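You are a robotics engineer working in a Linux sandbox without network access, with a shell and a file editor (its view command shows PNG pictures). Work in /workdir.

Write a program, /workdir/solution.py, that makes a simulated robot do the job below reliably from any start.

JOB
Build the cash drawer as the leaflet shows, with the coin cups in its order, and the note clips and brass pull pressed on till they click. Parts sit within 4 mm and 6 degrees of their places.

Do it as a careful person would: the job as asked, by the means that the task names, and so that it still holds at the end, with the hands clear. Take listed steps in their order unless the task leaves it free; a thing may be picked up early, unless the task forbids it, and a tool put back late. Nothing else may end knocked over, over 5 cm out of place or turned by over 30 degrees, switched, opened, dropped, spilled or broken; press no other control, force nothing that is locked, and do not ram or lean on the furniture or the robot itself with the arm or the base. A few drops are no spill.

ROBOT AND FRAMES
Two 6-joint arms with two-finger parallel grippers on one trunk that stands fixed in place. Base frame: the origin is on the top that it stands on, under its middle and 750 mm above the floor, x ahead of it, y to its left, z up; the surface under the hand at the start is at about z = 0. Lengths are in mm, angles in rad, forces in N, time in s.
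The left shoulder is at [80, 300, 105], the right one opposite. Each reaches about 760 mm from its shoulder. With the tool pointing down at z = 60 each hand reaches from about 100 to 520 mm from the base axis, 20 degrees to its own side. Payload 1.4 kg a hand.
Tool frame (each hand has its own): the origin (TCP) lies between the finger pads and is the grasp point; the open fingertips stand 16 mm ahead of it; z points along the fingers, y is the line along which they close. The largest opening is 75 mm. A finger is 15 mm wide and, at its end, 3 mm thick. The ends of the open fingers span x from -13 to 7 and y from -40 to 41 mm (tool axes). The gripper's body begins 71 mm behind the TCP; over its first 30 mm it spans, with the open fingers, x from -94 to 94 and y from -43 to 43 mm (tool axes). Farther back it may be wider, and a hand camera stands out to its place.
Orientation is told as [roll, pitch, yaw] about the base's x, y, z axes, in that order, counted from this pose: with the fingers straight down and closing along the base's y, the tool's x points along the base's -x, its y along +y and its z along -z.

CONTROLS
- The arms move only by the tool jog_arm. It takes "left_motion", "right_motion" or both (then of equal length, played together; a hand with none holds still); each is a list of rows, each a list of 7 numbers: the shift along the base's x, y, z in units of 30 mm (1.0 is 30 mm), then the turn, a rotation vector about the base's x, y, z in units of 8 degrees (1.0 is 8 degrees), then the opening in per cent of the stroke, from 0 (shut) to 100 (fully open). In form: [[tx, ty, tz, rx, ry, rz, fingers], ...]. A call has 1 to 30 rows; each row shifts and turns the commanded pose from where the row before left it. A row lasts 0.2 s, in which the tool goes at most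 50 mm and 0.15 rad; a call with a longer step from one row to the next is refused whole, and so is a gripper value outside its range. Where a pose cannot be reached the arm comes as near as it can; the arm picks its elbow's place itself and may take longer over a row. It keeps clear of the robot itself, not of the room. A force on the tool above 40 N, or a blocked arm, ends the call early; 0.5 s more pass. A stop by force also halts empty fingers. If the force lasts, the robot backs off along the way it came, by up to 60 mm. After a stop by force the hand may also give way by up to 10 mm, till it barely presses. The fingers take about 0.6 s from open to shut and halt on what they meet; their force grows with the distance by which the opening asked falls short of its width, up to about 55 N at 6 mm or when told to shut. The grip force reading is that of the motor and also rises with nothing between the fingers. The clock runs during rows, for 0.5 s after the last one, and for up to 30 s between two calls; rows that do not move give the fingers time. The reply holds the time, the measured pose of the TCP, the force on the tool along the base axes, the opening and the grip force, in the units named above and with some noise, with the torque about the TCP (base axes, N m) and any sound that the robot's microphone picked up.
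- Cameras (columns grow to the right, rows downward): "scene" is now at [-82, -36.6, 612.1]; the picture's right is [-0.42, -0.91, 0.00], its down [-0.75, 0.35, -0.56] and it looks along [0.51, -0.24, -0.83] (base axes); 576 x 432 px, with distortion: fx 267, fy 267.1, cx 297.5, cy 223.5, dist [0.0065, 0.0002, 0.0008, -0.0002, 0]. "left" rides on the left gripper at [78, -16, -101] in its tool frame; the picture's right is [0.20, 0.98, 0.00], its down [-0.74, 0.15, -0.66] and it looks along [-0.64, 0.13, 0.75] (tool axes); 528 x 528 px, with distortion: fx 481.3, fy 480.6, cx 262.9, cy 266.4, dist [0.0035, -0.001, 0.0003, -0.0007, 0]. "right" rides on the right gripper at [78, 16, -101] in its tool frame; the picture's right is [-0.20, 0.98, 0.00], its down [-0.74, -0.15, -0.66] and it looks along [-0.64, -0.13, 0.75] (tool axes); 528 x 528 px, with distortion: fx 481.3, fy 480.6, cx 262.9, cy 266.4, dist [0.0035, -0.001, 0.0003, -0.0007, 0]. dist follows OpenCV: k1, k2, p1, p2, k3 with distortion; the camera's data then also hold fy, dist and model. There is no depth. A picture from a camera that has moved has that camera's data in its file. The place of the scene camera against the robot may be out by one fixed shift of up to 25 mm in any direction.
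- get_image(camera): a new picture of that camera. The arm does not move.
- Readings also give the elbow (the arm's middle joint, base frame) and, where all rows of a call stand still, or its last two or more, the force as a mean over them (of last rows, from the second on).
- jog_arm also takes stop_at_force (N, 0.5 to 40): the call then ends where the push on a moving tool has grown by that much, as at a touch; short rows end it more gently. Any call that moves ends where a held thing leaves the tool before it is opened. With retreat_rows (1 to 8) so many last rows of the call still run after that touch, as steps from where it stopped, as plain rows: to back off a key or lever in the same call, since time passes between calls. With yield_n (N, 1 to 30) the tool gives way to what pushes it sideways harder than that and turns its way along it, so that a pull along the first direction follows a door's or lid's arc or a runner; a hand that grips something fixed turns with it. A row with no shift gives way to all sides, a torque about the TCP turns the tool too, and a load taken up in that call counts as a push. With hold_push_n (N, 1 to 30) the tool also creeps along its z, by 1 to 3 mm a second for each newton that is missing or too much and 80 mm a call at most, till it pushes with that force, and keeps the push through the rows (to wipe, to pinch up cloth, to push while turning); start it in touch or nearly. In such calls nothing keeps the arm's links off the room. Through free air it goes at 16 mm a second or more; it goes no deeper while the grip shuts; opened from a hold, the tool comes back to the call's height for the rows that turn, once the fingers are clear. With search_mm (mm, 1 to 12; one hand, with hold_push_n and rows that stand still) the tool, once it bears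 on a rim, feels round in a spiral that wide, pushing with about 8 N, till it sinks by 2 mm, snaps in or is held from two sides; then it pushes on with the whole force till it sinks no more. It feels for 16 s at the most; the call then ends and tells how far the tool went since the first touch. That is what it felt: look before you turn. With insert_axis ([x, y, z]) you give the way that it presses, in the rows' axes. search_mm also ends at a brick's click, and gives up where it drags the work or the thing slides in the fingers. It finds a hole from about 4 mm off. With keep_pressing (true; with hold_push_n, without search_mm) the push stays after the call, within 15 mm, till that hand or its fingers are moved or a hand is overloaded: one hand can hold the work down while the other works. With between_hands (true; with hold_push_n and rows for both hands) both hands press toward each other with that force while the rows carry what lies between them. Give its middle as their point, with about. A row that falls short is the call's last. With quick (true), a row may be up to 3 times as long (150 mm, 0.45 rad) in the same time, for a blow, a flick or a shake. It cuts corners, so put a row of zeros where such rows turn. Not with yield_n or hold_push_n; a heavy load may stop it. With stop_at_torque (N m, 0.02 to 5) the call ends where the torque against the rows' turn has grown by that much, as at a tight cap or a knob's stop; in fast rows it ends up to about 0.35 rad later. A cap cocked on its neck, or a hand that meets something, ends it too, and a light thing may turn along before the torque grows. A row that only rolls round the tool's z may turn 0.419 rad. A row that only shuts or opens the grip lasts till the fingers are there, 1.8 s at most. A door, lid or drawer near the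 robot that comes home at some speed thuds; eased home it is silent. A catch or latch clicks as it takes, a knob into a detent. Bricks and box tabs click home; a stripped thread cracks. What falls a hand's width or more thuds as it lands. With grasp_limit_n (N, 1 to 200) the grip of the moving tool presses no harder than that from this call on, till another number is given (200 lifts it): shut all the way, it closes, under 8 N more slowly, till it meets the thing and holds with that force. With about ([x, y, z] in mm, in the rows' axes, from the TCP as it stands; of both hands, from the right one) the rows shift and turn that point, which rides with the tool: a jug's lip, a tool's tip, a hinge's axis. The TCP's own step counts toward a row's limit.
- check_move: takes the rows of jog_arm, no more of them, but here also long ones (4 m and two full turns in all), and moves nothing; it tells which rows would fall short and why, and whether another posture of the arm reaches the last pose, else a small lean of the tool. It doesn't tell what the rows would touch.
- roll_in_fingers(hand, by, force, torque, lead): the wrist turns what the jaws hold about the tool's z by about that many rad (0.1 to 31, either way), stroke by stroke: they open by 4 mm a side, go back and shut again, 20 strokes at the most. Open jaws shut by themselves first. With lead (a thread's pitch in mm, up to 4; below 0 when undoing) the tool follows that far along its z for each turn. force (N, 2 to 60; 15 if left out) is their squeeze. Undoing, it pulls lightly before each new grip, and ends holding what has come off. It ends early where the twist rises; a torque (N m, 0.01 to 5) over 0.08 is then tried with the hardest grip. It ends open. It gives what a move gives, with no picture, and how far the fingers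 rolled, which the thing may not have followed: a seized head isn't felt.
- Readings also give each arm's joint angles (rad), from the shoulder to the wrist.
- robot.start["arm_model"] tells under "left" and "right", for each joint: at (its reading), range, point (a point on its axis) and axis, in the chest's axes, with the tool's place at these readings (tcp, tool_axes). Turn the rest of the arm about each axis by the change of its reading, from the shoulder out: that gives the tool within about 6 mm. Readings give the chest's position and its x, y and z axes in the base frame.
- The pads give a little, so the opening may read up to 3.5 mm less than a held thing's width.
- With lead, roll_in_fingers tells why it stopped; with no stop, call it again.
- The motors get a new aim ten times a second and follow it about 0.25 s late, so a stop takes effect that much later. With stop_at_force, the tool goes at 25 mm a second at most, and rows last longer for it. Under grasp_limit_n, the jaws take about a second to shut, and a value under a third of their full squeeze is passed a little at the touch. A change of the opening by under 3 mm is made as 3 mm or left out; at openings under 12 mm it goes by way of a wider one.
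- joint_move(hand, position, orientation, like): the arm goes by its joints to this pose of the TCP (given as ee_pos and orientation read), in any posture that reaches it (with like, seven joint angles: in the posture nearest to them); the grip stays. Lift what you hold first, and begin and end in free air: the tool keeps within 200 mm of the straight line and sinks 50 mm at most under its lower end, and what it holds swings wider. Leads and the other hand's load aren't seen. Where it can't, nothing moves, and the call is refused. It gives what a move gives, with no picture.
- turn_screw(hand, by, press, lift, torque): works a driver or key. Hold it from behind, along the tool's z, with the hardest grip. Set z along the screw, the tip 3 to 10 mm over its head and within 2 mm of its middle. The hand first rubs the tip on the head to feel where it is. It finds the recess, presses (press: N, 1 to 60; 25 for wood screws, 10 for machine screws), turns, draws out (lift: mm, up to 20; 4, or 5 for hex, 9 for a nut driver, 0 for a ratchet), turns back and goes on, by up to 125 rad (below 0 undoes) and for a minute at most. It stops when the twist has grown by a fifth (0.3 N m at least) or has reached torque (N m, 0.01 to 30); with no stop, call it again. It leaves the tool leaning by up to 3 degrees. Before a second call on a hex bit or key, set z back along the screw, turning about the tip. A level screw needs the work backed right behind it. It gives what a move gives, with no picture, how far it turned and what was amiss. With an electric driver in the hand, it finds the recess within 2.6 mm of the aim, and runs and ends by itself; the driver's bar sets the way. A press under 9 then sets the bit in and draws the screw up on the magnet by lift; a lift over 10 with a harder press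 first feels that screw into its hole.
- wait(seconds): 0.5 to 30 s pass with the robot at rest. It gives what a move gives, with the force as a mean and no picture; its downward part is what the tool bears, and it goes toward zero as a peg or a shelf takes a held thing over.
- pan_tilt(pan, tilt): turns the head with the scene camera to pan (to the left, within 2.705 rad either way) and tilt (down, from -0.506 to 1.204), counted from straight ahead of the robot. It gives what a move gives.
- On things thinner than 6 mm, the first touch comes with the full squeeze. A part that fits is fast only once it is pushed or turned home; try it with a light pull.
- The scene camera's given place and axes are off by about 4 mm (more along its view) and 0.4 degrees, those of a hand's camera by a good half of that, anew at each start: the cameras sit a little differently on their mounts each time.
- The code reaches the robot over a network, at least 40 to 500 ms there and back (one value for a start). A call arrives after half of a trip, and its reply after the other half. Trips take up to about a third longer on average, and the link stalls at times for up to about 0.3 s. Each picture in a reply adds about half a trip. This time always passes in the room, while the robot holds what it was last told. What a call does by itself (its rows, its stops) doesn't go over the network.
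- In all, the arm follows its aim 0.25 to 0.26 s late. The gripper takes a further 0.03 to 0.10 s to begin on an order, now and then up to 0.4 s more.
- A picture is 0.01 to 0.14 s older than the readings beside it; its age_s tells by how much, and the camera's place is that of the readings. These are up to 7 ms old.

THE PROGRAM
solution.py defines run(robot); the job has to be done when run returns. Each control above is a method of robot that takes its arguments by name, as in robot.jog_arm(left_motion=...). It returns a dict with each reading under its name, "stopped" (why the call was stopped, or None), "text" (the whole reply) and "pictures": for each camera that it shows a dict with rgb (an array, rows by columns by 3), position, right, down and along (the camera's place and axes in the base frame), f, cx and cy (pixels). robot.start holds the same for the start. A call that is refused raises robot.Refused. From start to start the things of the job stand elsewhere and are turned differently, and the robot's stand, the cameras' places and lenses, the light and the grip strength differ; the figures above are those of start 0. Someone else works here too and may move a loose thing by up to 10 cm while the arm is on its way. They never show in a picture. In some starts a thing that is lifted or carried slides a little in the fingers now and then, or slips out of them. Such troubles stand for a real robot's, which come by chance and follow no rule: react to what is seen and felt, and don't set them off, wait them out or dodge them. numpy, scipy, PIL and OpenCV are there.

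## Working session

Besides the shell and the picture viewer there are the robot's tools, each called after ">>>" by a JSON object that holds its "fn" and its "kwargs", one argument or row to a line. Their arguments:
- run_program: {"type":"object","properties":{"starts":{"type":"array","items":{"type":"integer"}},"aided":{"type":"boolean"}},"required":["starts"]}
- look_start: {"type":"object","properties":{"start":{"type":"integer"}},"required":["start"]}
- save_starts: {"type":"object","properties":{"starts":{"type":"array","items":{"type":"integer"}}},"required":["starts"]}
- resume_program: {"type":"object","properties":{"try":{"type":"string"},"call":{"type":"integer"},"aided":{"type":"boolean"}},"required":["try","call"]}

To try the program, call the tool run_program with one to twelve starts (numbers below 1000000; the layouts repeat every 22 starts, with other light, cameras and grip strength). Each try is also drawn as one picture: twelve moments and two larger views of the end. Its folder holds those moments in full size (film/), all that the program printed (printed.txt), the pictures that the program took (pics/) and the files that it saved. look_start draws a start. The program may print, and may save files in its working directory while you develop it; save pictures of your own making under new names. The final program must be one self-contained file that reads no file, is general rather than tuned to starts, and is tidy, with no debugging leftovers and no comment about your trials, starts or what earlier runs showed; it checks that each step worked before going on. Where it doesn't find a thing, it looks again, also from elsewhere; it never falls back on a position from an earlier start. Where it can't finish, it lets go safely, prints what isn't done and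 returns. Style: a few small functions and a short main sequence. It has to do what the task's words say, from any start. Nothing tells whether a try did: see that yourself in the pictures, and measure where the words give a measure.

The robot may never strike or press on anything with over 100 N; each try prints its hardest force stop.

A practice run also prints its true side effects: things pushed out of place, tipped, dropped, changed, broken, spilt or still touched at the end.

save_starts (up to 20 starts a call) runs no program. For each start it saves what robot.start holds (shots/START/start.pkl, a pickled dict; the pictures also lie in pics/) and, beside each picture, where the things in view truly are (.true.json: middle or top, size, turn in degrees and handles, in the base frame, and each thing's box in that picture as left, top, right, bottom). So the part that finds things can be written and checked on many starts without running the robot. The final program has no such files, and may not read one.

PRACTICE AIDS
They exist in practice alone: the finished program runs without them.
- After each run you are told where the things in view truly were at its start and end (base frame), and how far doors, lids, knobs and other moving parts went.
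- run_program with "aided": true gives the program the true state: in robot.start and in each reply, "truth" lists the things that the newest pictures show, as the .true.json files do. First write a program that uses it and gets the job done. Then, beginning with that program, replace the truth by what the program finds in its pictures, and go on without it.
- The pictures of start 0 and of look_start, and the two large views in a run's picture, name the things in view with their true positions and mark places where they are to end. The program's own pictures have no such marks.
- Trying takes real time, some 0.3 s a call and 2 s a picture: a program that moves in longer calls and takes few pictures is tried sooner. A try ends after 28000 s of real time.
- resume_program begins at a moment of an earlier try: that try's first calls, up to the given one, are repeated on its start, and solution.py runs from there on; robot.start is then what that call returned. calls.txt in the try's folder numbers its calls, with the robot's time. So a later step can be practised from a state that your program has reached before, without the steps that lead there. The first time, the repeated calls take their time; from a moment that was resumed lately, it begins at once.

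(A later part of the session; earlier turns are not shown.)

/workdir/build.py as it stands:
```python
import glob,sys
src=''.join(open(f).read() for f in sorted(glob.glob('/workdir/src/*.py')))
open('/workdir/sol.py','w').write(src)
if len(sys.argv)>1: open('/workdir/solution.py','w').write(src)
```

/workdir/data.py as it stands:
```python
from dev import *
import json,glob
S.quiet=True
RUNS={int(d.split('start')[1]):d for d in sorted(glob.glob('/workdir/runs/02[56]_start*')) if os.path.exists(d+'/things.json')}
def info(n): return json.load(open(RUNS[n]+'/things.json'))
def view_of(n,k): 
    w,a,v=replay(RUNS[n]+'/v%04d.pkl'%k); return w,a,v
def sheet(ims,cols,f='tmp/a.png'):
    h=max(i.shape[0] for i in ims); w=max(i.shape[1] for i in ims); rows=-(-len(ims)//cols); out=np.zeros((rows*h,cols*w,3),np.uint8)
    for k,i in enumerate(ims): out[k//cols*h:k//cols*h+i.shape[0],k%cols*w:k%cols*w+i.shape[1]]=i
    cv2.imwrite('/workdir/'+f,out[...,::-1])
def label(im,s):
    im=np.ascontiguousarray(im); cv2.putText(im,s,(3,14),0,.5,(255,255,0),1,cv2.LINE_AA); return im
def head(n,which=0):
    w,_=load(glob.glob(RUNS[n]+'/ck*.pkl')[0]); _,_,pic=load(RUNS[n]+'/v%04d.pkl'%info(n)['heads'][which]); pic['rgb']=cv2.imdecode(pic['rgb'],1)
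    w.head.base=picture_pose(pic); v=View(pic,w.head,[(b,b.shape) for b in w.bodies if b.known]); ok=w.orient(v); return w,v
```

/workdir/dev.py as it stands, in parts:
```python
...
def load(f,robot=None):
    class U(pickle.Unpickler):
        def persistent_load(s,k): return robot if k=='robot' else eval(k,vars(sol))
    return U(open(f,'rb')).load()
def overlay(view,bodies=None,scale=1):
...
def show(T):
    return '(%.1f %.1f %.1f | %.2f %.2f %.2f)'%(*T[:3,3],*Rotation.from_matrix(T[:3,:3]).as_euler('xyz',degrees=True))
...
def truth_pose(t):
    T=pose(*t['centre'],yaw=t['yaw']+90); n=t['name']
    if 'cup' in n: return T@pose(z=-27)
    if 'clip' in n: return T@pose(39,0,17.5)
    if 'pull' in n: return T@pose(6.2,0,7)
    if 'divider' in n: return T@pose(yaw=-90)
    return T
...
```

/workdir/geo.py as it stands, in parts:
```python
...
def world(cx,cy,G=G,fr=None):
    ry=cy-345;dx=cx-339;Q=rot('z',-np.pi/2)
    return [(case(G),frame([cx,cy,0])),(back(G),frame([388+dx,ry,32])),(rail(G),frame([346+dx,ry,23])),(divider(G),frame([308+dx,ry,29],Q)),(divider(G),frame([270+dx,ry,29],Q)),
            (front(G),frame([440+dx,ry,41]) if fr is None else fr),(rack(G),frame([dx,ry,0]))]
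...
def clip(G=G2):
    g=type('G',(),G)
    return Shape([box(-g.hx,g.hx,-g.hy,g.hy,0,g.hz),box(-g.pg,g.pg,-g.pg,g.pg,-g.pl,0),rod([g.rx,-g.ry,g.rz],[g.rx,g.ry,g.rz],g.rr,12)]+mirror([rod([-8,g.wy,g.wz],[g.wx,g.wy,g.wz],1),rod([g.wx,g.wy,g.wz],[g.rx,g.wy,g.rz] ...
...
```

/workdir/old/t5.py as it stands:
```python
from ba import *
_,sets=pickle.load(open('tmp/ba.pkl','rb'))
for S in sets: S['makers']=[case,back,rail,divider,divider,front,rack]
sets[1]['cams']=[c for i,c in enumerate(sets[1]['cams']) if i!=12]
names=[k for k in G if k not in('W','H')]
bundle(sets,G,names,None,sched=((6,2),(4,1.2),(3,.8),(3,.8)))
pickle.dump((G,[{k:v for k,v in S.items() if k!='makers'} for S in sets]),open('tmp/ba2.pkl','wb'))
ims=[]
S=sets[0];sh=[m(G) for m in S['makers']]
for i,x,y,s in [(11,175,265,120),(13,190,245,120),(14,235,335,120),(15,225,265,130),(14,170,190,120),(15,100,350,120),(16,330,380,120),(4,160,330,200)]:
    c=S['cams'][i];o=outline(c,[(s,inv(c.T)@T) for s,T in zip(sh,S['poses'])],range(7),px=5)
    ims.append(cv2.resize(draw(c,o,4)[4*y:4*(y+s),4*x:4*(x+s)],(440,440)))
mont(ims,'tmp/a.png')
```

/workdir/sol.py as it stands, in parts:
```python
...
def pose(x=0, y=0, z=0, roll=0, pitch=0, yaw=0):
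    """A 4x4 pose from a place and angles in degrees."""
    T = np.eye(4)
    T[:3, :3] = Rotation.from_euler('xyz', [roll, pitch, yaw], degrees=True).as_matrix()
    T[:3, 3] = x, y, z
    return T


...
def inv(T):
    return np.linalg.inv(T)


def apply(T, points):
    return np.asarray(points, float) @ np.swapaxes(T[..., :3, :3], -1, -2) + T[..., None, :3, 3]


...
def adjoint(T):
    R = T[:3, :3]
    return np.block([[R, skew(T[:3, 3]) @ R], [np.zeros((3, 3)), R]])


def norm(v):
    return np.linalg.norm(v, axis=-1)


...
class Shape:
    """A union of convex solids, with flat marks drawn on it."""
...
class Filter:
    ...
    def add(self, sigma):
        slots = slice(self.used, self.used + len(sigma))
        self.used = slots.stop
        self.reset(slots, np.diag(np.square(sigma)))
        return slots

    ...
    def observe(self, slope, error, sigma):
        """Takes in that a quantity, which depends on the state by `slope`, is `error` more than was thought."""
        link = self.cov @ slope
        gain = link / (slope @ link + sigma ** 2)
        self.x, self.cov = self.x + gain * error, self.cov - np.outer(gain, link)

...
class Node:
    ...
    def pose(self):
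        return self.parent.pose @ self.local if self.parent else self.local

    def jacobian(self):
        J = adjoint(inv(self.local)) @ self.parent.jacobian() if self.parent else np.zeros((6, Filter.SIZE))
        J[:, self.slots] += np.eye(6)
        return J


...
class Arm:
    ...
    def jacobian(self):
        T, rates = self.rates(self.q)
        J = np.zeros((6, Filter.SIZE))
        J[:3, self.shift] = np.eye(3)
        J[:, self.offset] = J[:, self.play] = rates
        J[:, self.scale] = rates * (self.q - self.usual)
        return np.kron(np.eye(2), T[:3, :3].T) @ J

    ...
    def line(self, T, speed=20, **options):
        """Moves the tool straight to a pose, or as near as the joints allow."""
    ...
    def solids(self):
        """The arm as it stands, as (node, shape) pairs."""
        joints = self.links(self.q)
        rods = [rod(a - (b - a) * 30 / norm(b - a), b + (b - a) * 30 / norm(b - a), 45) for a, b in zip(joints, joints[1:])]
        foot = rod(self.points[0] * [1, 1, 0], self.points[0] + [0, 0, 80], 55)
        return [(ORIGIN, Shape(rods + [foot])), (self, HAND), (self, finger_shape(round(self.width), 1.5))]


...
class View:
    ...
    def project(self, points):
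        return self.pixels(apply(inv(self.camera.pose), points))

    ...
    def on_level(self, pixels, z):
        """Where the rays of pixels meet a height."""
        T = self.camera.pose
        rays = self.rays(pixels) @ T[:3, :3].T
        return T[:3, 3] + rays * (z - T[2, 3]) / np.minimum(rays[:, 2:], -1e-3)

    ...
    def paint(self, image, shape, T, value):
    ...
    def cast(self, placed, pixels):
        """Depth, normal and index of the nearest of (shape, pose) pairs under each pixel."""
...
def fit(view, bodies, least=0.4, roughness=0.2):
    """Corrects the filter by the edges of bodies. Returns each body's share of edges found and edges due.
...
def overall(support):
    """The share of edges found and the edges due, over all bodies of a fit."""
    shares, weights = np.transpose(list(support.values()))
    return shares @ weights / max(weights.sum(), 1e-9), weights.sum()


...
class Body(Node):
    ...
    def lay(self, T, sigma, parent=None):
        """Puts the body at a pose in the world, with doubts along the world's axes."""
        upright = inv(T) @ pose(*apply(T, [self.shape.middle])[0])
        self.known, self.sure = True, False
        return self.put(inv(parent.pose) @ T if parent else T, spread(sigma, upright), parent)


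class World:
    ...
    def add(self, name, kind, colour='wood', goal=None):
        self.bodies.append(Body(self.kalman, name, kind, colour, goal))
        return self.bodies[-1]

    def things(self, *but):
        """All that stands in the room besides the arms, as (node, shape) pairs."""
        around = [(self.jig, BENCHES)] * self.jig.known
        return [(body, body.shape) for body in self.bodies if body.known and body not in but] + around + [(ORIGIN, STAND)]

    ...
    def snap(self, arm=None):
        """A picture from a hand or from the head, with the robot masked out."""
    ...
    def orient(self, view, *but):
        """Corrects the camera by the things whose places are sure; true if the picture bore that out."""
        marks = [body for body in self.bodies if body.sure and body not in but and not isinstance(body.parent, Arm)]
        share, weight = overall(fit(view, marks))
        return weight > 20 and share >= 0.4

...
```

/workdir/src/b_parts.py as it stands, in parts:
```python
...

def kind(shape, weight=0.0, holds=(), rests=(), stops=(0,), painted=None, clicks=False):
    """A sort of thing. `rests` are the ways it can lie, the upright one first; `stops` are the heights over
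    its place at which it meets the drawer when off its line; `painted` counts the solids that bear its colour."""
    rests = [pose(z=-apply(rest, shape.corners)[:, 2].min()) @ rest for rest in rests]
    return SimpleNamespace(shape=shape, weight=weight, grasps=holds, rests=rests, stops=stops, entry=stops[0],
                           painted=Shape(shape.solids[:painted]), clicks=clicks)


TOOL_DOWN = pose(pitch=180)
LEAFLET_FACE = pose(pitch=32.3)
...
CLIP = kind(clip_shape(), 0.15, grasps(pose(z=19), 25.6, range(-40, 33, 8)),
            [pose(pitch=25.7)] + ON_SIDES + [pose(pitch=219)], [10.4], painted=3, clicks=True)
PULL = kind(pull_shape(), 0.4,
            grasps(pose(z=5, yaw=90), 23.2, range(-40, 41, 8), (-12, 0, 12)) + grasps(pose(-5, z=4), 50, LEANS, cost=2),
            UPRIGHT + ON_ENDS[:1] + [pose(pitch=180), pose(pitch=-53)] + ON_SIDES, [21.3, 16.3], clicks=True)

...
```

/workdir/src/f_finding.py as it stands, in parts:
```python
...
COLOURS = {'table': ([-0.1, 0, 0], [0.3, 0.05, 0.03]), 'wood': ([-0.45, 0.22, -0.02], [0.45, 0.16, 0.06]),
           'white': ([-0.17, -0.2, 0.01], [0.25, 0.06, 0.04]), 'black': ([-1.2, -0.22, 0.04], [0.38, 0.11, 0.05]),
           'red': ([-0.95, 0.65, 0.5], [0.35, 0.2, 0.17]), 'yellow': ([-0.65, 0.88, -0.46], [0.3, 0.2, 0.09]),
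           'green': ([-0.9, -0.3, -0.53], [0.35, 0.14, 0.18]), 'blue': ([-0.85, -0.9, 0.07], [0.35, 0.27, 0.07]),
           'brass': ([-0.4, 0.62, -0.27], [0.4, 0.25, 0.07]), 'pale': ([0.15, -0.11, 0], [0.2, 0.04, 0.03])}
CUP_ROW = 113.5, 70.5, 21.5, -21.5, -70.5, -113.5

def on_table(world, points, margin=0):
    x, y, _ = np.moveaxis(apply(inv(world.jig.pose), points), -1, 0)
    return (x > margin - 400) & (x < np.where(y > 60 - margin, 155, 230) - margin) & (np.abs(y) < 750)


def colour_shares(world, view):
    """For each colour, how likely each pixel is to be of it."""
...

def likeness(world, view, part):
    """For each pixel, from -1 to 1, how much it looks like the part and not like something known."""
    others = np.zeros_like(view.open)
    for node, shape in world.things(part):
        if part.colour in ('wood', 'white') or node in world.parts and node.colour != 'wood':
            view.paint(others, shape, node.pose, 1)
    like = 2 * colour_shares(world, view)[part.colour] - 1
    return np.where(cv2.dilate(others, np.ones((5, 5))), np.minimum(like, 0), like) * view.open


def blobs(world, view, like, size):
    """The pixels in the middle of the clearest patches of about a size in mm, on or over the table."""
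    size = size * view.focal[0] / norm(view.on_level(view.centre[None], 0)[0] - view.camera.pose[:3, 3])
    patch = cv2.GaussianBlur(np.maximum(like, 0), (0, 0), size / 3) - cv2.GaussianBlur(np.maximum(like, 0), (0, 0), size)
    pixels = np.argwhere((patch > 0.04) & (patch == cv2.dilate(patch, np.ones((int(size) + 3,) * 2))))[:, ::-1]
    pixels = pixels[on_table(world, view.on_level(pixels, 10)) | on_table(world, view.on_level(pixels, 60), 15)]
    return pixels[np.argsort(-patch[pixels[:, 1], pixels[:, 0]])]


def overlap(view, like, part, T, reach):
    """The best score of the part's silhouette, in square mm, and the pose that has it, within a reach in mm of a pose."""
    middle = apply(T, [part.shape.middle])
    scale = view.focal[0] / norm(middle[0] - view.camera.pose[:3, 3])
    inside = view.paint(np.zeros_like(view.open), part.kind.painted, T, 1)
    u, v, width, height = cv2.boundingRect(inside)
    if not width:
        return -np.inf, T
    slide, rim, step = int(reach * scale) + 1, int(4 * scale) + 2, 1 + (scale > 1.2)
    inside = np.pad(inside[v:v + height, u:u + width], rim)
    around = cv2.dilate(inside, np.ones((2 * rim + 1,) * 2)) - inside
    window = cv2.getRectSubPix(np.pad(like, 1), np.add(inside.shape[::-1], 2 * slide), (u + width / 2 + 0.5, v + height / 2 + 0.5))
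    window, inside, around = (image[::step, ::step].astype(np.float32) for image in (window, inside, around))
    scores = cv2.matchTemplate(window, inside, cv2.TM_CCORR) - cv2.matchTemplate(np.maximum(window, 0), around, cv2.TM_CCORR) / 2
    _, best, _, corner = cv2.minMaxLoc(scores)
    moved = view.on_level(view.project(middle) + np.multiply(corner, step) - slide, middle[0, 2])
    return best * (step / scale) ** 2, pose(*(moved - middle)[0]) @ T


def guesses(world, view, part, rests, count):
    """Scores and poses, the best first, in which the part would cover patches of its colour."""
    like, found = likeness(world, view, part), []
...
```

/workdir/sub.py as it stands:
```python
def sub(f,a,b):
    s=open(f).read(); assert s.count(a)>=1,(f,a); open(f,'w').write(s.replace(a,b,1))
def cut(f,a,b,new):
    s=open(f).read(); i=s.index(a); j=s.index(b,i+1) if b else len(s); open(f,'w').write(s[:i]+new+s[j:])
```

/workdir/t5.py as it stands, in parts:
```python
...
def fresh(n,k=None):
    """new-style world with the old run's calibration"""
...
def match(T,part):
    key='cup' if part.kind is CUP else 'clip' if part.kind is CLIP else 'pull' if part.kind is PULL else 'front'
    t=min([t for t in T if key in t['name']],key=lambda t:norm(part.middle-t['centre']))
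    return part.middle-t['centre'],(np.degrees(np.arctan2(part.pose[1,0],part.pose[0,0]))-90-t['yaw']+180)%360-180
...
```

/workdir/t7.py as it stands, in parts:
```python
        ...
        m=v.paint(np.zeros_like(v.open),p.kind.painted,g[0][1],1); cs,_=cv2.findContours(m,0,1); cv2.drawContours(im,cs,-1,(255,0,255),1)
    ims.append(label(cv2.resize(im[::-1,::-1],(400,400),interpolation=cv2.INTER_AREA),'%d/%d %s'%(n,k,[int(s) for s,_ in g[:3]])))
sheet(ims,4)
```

View /workdir/tmp/a.png

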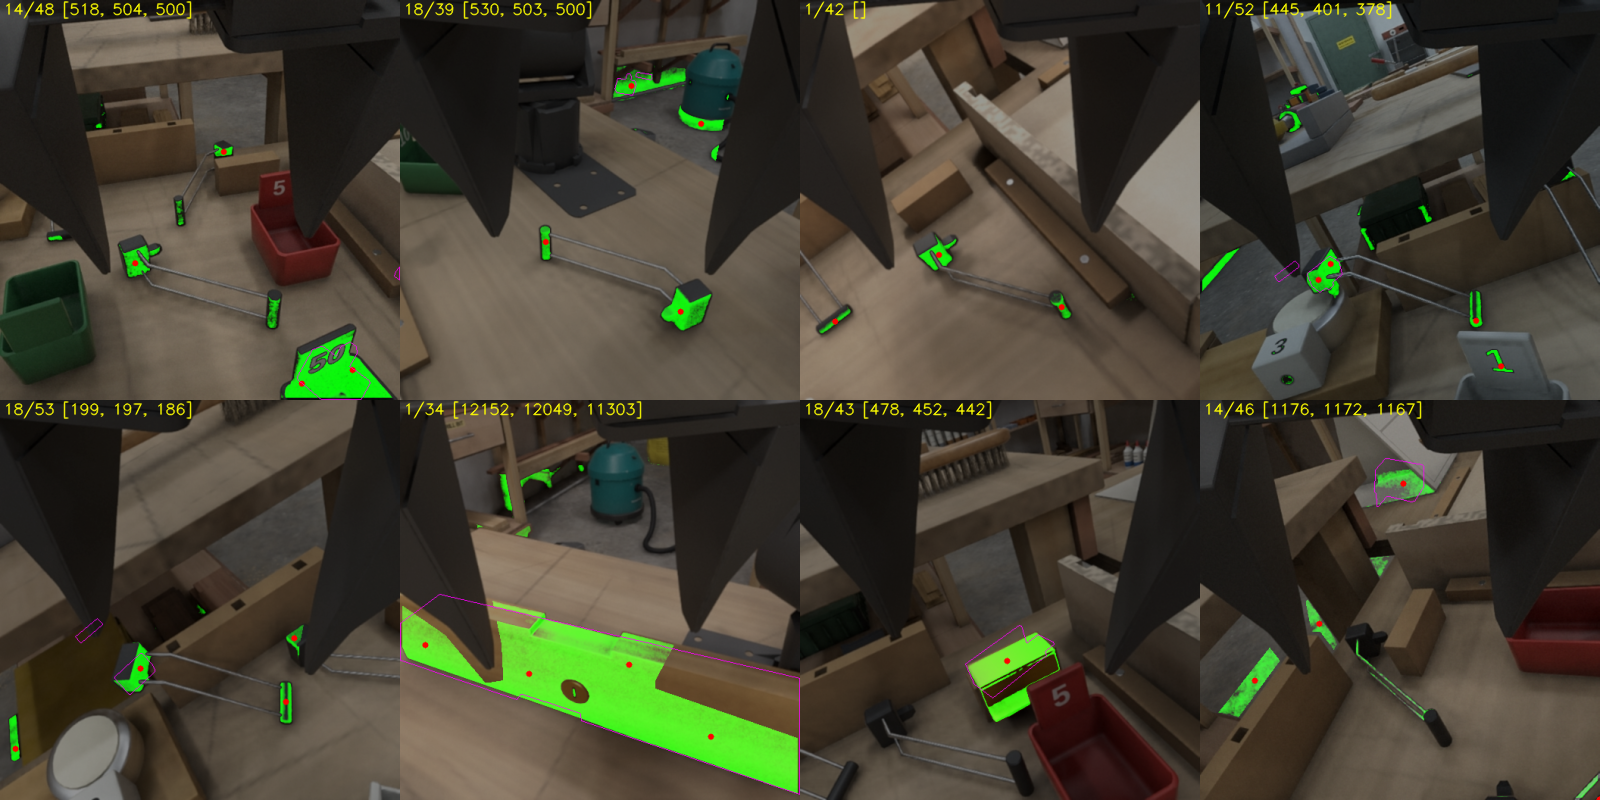

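```bash
cd /workdir && python - <<'E'
from sub import *
f='src/f_finding.py'
sub(f,"'black': ([-1.2, -0.22, 0.04], [0.38, 0.11, 0.05])","'black': ([-1.1, -0.21, 0.04], [0.42, 0.1, 0.04])")
sub(f,"CUP_ROW =","ALIKE = {'white': ['black', 'pale'], 'black': ['white'], 'yellow': ['brass'], 'brass': ['yellow', 'red'], 'wood': ['pale']}\nCUP_ROW =")
sub(f,"& (np.abs(y) < 750)","& (np.abs(y - 100) < 650 - margin)")
cut(f,"def likeness(",None,'''def likeness(world, view, part):
    """For each pixel, from -1 to 1, how much it looks like the part and not like something known."""
    shares, others = colour_shares(world, view), np.zeros_like(view.open)
    for node, shape in world.things(part):
        if part.colour in ('wood', 'white') or node in world.parts and node.colour != 'wood':
            view.paint(others, shape, node.pose, 1)
    like = 2 * shares[part.colour] + sum(shares[name] for name in ALIKE.get(part.colour, ())) - 1
    return np.where(cv2.dilate(others, np.ones((5, 5))), like * (like < 0) / 4, like) * view.open


def blobs(world, view, like, size, point):
    """The middles of patches of about a size in mm, on or over the table; the clearest and nearest to a point first."""
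    where = view.on_level(view.centre[None], 0)[0] if point is None else point
    size = size * view.focal[0] / norm(where - view.camera.pose[:3, 3])
    patch = cv2.GaussianBlur(np.maximum(like, 0), (0, 0), size / 3) - cv2.GaussianBlur(np.maximum(like, 0), (0, 0), size)
    pixels = np.argwhere((patch > 0.04) & (patch == cv2.dilate(patch, np.ones((int(size) + 3,) * 2))))[:, ::-1]
    pixels = pixels[on_table(world, view.on_level(pixels, 10)) | on_table(world, view.on_level(pixels, 60), 15)]
    away = 0 if point is None else norm(view.on_level(pixels, point[2]) - point)
    return pixels[np.argsort(-patch[pixels[:, 1], pixels[:, 0]] / (1 + (away / 80) ** 2))]


def overlap(view, like, part, T, reach):
    """The best score of the part's silhouette, in square mm, and the pose that has it, within a reach in mm of a pose."""
    middle = apply(T, [part.shape.middle])
    scale = view.focal[0] / norm(middle[0] - view.camera.pose[:3, 3])
    inside = view.paint(np.zeros_like(view.open), part.kind.painted, T, 1)
    u, v, width, height = cv2.boundingRect(inside)
    if not width:
        return 0, T
    slide, rim, step = int(reach * scale), int(4 * scale) + 2, 1 + (scale > 1.2)
    inside = np.pad(inside[v:v + height, u:u + width], rim)
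    around = cv2.dilate(inside, np.ones((2 * rim + 1,) * 2)) - inside
    window = cv2.getRectSubPix(np.pad(like, 1), np.add(inside.shape[::-1], 2 * slide), (u + width / 2 + 0.5, v + height / 2 + 0.5))
    window, inside, around = (image[::step, ::step].astype(np.float32) for image in (window, inside, around))
    scores = cv2.matchTemplate(window, inside, cv2.TM_CCORR) - cv2.matchTemplate(np.maximum(window, 0), around, cv2.TM_CCORR) / 2
    _, best, _, corner = cv2.minMaxLoc(scores)
    moved = view.on_level(view.project(middle) + np.multiply(corner, step) - slide, middle[0, 2])
    return best * (step / scale) ** 2, pose(*(moved - middle)[0]) @ T


def guesses(world, view, part, rests, count, point=None):
    """Scores and poses, the best first, in which the part would cover patches of its colour."""
    like, found, reach = likeness(world, view, part), [], part.shape.radius / 3
    lumps = part.kind.painted.solids[::2] if part.kind is CLIP else [part.shape.corners]
    for pixel in blobs(world, view, like, np.median(np.ptp(lumps[0], axis=0)), point)[:count]:
        for rest, yaw, lump in itertools.product(rests, np.arange(0, 360, min(15, 1200 / part.shape.radius)), lumps):
            anchor = apply(pose(yaw=yaw) @ rest, [(lump.min(0) + lump.max(0)) / 2])
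            T = pose(*(view.on_level(pixel[None], anchor[0, 2]) - anchor)[0], yaw=yaw) @ rest
            score, T = overlap(view, like, part, T, reach)
            found.append(overlap(view, like, part, T, reach) if reach > 25 else (score, T))
    return sorted((guess for guess in found if guess[0] > 40), key=lambda guess: -guess[0])


def apart(part, T, other):
    return norm(apply(T - other, part.shape.corners)).mean()


def distinct(part, poses, least, count):
    """The first few poses that are at least so far apart."""
    kept = []
    for T in poses:
        if len(kept) < count and all(apart(part, T, other) > least for other in kept):
            kept.append(T)
    return kept


def try_pose(view, body, T, doubt, riders=()):
    """What would come of laying a body at a pose and fitting it, with what rides on it, to a picture."""
    kalman = body.kalman
    saved = kalman.x.copy(), kalman.cov.copy(), body.base, body.parent, body.known
    body.lay(T, doubt)
    share, weight = overall(fit(view, [body, *riders], 0))
    trial = SimpleNamespace(start=T, doubt=doubt, pose=body.pose, share=share, weight=weight, score=(share - 0.35) * weight)
    kalman.x, kalman.cov, body.base, body.parent, body.known = saved
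    return trial


def looks_right(world, view, part):
    """Whether the part has its colour where it should show."""
    inside = view.paint(np.zeros_like(view.open), part.kind.painted, part.pose, 1)
    pixels = np.argwhere((inside * view.open)[::3, ::3])[:, ::-1] * 3
    placed = [(shape, inv(view.camera.pose) @ node.pose) for node, shape in [(part, part.kind.painted)] + world.things(part)]
    u, v = pixels[view.cast(placed, pixels)[2] == 0].T
    return len(u) > 0 and colour_shares(world, view)[part.colour][v, u].mean() > 0.35


def lay_flat(world, part):
    """If the part is all but at rest on the table, takes it to be so."""
    for rest in part.kind.rests:
        T = part.pose @ inv(rest)
        if abs(T[2, 3]) < 6 and T[2, 2] > 0.996:
            for k, sigma in (2, 0.3), (3, 0.004), (4, 0.004):
                T = part.pose @ inv(rest)
                world.kalman.observe((adjoint(rest) @ part.jacobian())[k], [-T[2, 3], -T[2, 1], T[2, 0]][k - 2], sigma)
            return True
    return False


def weigh_poses(world, view, part, point, earlier):
    """Trials of the ways in which a part might lie near a point, the best first; scores of earlier trials add up."""
    found = [guesses(world, view, part, [rest], 2, point) for rest in part.kind.rests + part.kind.propped]
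    least = 0.5 * max([score for options in found for score, _ in options], default=0)
    poses = [trial.pose for trial in earlier[:4]]
    for k, options in enumerate(found):
        poses += distinct(part, [T for score, T in options if score > least], 9, 2 if k else 5)
    like, trials = likeness(world, view, part), [try_pose(view, part, T, [4, 4, 8, 6, 6, 6]) for T in poses]
    for trial in trials:
        trial.score += overlap(view, like, part, trial.pose, 0)[0] / 0.9 / part.shape.radius
        trial.score += max([old.score for old in earlier if apart(part, old.pose, trial.pose) < 9], default=0)
    return sorted(trials, key=lambda trial: -trial.score)
''')
f='src/b_parts.py'
cut(f,"def kind(shape","TOOL_DOWN =",'''def kind(shape, weight=0.0, holds=(), rests=(), stops=(0,), propped=(), painted=None, clicks=False):
    """A sort of thing.

    rests: the ways it can lie on the table, the upright one first; propped: ways it may lie on something.
    stops: the heights over its place at which it meets the drawer when off its line.
    painted: how many of its solids bear its colour.
    """
    rests = [pose(z=-apply(rest, shape.corners)[:, 2].min()) @ rest for rest in rests]
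    return SimpleNamespace(shape=shape, weight=weight, grasps=holds, rests=rests, stops=stops, entry=stops[0],
                           propped=list(propped), painted=Shape(shape.solids[:painted]), clicks=clicks)


''')
sub(f,"[10.4], painted=3","[10.4], [pose(z=50)], painted=3")
sub(f,"[21.3, 16.3], clicks","[21.3, 16.3], [pose(z=32)], clicks")
E
python build.py; cat > t6.py <<'E'
from t5 import *
def cups_known(w,ow,n):
    T=[t for t in info(n)['things'] if 'cup' in t['name']]; hw,hv=head(n); 
    w.snap
    for t in T:
        c=hv.colour[tuple(np.rint(hv.project(np.array([t['centre']],float)-[0,0,8])[0]).astype(int)[::-1])]-[5.08,.23,-.03]
        nm=min(('red','green','blue','yellow','black','white'),key=lambda k:norm((c-COLOURS[k][0])*[.6,1,1])); t['colour']=nm
    return T
rows=[]; ims=[]; SEL=eval(os.environ.get('SEL','lambda n,k,t:True'))
for n in sorted(RUNS):
    T=None
    for k,t in info(n)['looks']:
        if not SEL(n,k,t): continue
        w,arm,ow=fresh(n,k); v=w.snap(arm); w.orient(v); T=T or cups_known(w,ow,n); p=w.clips[0] if 'clip' in t['name'] else w.pull if 'pull' in t['name'] else w.boards[-1]
        for c in T:
            b=[b for b in w.cups if b.colour==c['colour']][0]
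            if 'cup' in t['name'] and norm(np.subtract(c['centre'],t['centre']))<5: p=b
            elif 'cup' not in t['name']: b.lay(truth_pose(c),[2,2,.1,0,0,1])
        t0=time.time(); tr=weigh_poses(w,v,p,np.array(t['centre'],float),[])
        if not tr: print(n,k,p.name,'NONE'); continue
        b=tr[0]; p.lay(b.start,b.doubt); fit(v,[p],0); lr=looks_right(w,v,p); flat=lay_flat(w,p); d,a=match(info(n)['things'],p)
        second=[x for x in tr if apart(p,x.pose,b.pose)>9]; mg=b.score-(second[0].score if second else 0); tilt=np.degrees(np.arccos(p.pose[2,2]))
        bad=norm(d)>6 or min(abs(a),180-abs(a) if tilt>60 else 999)>8
        if bad or mg<10 or not lr or b.share<.6 or 'SEL' in os.environ:
            print(n,k,p.name[:9],'BAD' if bad else 'ok','%.2f/%d score %d margin %d'%(b.share,b.weight,b.score,mg),'' if lr else 'COLOUR','flat' if flat else '',d.round(0),'a%.0f t%.0f n%d %.1fs'%(a,tilt,len(tr),time.time()-t0))
            u=v.project(np.array([t['centre']],float))[0].astype(int); r=125; u=527-np.clip(u,r,528-r)
            if bad: ims.append(label(overlay(v,[p])[u[1]-r:u[1]+r,u[0]-r:u[0]+r],'%d/%d %s'%(n,k,p.name)))
        rows.append((bad,mg,b.share))
print(len(rows),'bad',sum(r[0] for r in rows)); 
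if ims: sheet(ims[:18],6)
E
time python - < t6.py
```

```text
Traceback (most recent call last):
  File "<stdin>", line 14, in <module>
  File "<stdin>", line 3, in cups_known
  File "/workdir/data.py", line 16, in head
    w.head.base=picture_pose(pic); v=View(pic,w.head,[(b,b.shape) for b in w.bodies if b.known]); ok=w.orient(v); return w,v
                                                                                                     ~~~~~~~~^^^
  File "/workdir/sol.py", line 868, in orient
    share, weight = overall(fit(view, marks))
                            ~~~^^^^^^^^^^^^^
  File "/workdir/dev.py", line 55, in fit
    t=time.time(); before=view.camera.pose; loc={b:b.local for b in bodies}; out=_fit(view,bodies,*a,**k)
                                                                                 ~~~~^^^^^^^^^^^^^^^^^^^^
  File "/workdir/sol.py", line 753, in fit
    kalman.x = coarse_state(view, bodies)
               ~~~~~~~~~~~~^^^^^^^^^^^^^^
  File "/workdir/sol.py", line 731, in coarse_state
    cov, slopes = J @ kalman.cov @ J.T, view.slopes(outline)
                  ~~^~~~~~~~~~~~
ValueError: matmul: Input operand 1 has a mismatch in its core dimension 0, with gufunc signature (n?,k),(k,m?)->(n?,m?) (size 186 is different from 192)

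real	0m0.640s
user	0m0.521s
sys	0m0.108s
```

```bash
cd /workdir && cat >> t5.py <<'E'
def head(n):
    w,_,ow=fresh(n); old,_=load(glob.glob(RUNS[n]+'/ck*.pkl')[0])
    for nm in 'jig','case','rack','holder': getattr(w,nm).lay(getattr(old,nm).pose,[.3,.3,.01,0,0,.05]).sure=True
    v=w.snap(); w.orient(v); return w,v
E
time python - < t6.py
```

```text
0 36 blue cup BAD 0.56/73 score 87 margin 10  flat [  2. -10.  -6.] a-1 t90 n10 1.8s
0 40 green cup BAD 0.70/74 score 76 margin 0   [  2.  -9. -19.] a-179 t85 n9 1.7s
0 42 red cup ok 0.80/111 score 81 margin 3  flat [ 1.  0. -0.] a0 t0 n10 1.7s
0 44 white cup BAD 0.56/64 score 65 margin 0  flat [10.  7. -6.] a1 t90 n8 1.7s
0 46 black cup BAD 0.61/81 score 71 margin 10   [-5. -3. -8.] a172 t74 n9 1.5s
1 34 oak front BAD 0.72/129 score 136 margin 3   [-34. -17. -36.] a0 t57 n9 3.9s
1 36 white cup NONE
1 38 white cup NONE
1 40 white cup BAD 0.53/6 score 3 margin 1  flat [-52. 100.  -6.] a-69 t90 n5 1.4s
1 42 note clip BAD 0.48/67 score 11 margin 1  flat [ 1. -1. -0.] a-114 t90 n8 2.0s
1 44 blue cup BAD 0.58/74 score 85 margin 4   [ 13.   2. -19.] a-171 t137 n9 1.6s
2 35 green cup ok 0.67/63 score 90 margin 9  flat [-3.  1. -0.] a1 t0 n15 2.0s
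2 37 note clip BAD 0.52/31 score 6 margin 1   [113.   2.  -2.] a-166 t23 n9 2.1s
2 39 white cup BAD 0.54/73 score 52 margin 2   [ -4.  -5. -13.] a-175 t104 n10 1.9s
2 45 note clip BAD 0.68/14 score 8 margin 0 COLOUR  [ 56. 117. -26.] a-62 t85 n7 1.7s
2 47 blue cup BAD 0.72/87 score 103 margin 25  flat [-5.  6. -0.] a-1 t0 n12 1.8s
2 49 yellow cu BAD 0.67/69 score 81 margin 4  flat [-6.  7. -0.] a1 t0 n15 2.2s
6 35 white cup BAD 0.69/7 score 8 margin 2  flat [-184. -211.  -13.] a-149 t156 n7 1.3s
6 37 white cup BAD 0.78/6 score 11 margin 2  flat [-192.  -15.  -13.] a-29 t156 n6 1.3s
6 39 blue cup BAD 0.61/86 score 82 margin 4   [  9.   2. -23.] a-176 t99 n9 1.7s
6 45 black cup ok 0.76/69 score 62 margin 8  flat [0. 4. 0.] a-1 t0 n13 2.4s
6 47 note clip BAD 0.59/27 score 17 margin 0   [159.  29. -26.] a-165 t16 n13 2.1s
6 49 white cup ok 0.70/91 score 45 margin 9  flat [ 3.  2. -0.] a1 t0 n10 1.8s
7 36 white cup BAD 0.57/18 score 18 margin 2 COLOUR  [-287. -148.   -9.] a88 t95 n4 1.6s
7 42 black cup BAD 0.65/74 score 56 margin 5   [13.  4. -6.] a3 t83 n8 2.0s
7 44 red cup ok 0.61/70 score 72 margin 8  flat [-2.  1.  1.] a-175 t89 n9 1.7s
7 46 white cup BAD 0.64/85 score 72 margin 2   [  7.   4. -13.] a1 t90 n9 1.7s
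7 52 blue cup ok 0.71/124 score 93 margin 9  flat [-2. -0. -0.] a-0 t1 n12 2.4s
8 34 white cup BAD 0.87/3 score 17 margin 0  flat [-291.   94.  -13.] a-64 t156 n11 1.5s
8 36 black cup BAD 0.45/83 score 58 margin 11   [  4.   0. -21.] a166 t173 n15 2.1s
8 46 note clip ok 0.78/61 score 34 margin 2   [ 2.  1. -0.] a-2 t2 n13 2.2s
8 48 note clip BAD 0.75/18 score 15 margin 5  flat [33. 78. -0.] a0 t90 n10 2.3s
11 36 white cup BAD 0.56/10 score 8 margin 1  flat [ -95. -197.  -13.] a173 t156 n8 1.5s
11 38 white cup NONE
11 40 white cup BAD 0.60/27 score 14 margin 0 COLOUR  [ 5.  5. -0.] a-113 t82 n9 1.7s
11 42 brass pul ok 0.84/38 score 36 margin 3   [ 1. -0. -0.] a0 t1 n13 1.4s
11 44 blue cup ok 0.77/123 score 89 margin 4  flat [ 1.  1. -0.] a-0 t0 n11 2.0s
12 37 white cup NONE
12 43 red cup BAD 0.55/69 score 77 margin 0   [ 85. -10. -35.] a-123 t148 n12 1.6s
12 45 note clip ok 0.73/65 score 31 margin 2   [ 1.  0. -1.] a-1 t1 n13 2.2s
12 47 white cup BAD 0.60/84 score 71 margin 3  flat [ -1. -13.  -6.] a1 t90 n9 1.7s
12 49 blue cup BAD 0.54/62 score 70 margin 0   [-7.  8. -1.] a-27 t82 n9 1.7s
12 51 black cup BAD 0.68/70 score 71 margin 0   [  2.   0. -17.] a66 t86 n8 1.6s
13 38 white cup NONE
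13 40 white cup BAD 0.56/7 score 4 margin 3  flat [-55. 123.  -6.] a-80 t90 n3 1.1s
13 42 brass pul ok 0.84/59 score 74 margin 8   [ 1. -1. -1.] a1 t13 n16 1.7s
13 46 blue cup BAD 0.59/65 score 74 margin 0   [ 5.  9. -2.] a125 t83 n9 1.6s
13 48 note clip ok 0.83/64 score 36 margin 1   [ 2. -0. -2.] a1 t1 n13 2.3s
13 50 white cup BAD 0.52/71 score 62 margin 2   [  1. -13. -16.] a-177 t98 n9 1.7s
14 38 white cup NONE
14 44 black cup BAD 0.61/89 score 79 margin 2   [ 11.   3. -14.] a-175 t158 n11 1.9s
14 46 note clip BAD 0.62/48 score 18 margin 1  flat [ 56. -71.  -0.] a-33 t90 n10 2.2s
14 50 white cup ok 0.72/115 score 66 margin 6  flat [0. 1. 0.] a-0 t0 n11 1.8s
17 36 yellow cu BAD 0.73/76 score 82 margin 15  flat [-4.  5. -0.] a0 t0 n15 1.9s
17 38 brass pul ok 0.74/87 score 85 margin 6   [ 1.  0. -1.] a-178 t174 n13 1.6s
17 40 white cup BAD 0.58/59 score 31 margin 4   [-25.  14. -16.] a-1 t5 n13 1.8s
17 44 green cup BAD 0.68/82 score 104 margin 14  flat [-8.  4.  0.] a1 t0 n15 2.1s
17 48 blue cup BAD 0.61/97 score 93 margin 1   [-16.   9.  -8.] a174 t87 n15 2.0s
18 37 white cup NONE
18 39 note clip BAD 0.56/63 score 18 margin 3  flat [-2. -2. -0.] a-156 t26 n11 2.3s
18 41 red cup ok 0.81/120 score 96 margin 3  flat [ 1.  1. -0.] a1 t0 n11 1.7s
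18 45 blue cup ok 0.70/122 score 92 margin 9  flat [ 0.  1. -0.] a-0 t1 n13 2.0s
18 47 black cup BAD 0.65/59 score 79 margin 5   [ -2.   4. -11.] a-4 t85 n9 1.9s
18 51 white cup BAD 0.53/96 score 71 margin 0   [-3.  2. -1.] a111 t86 n14 2.2s
98 bad 41
real	3m37.376s
user	3m36.139s
sys	0m1.423s
```

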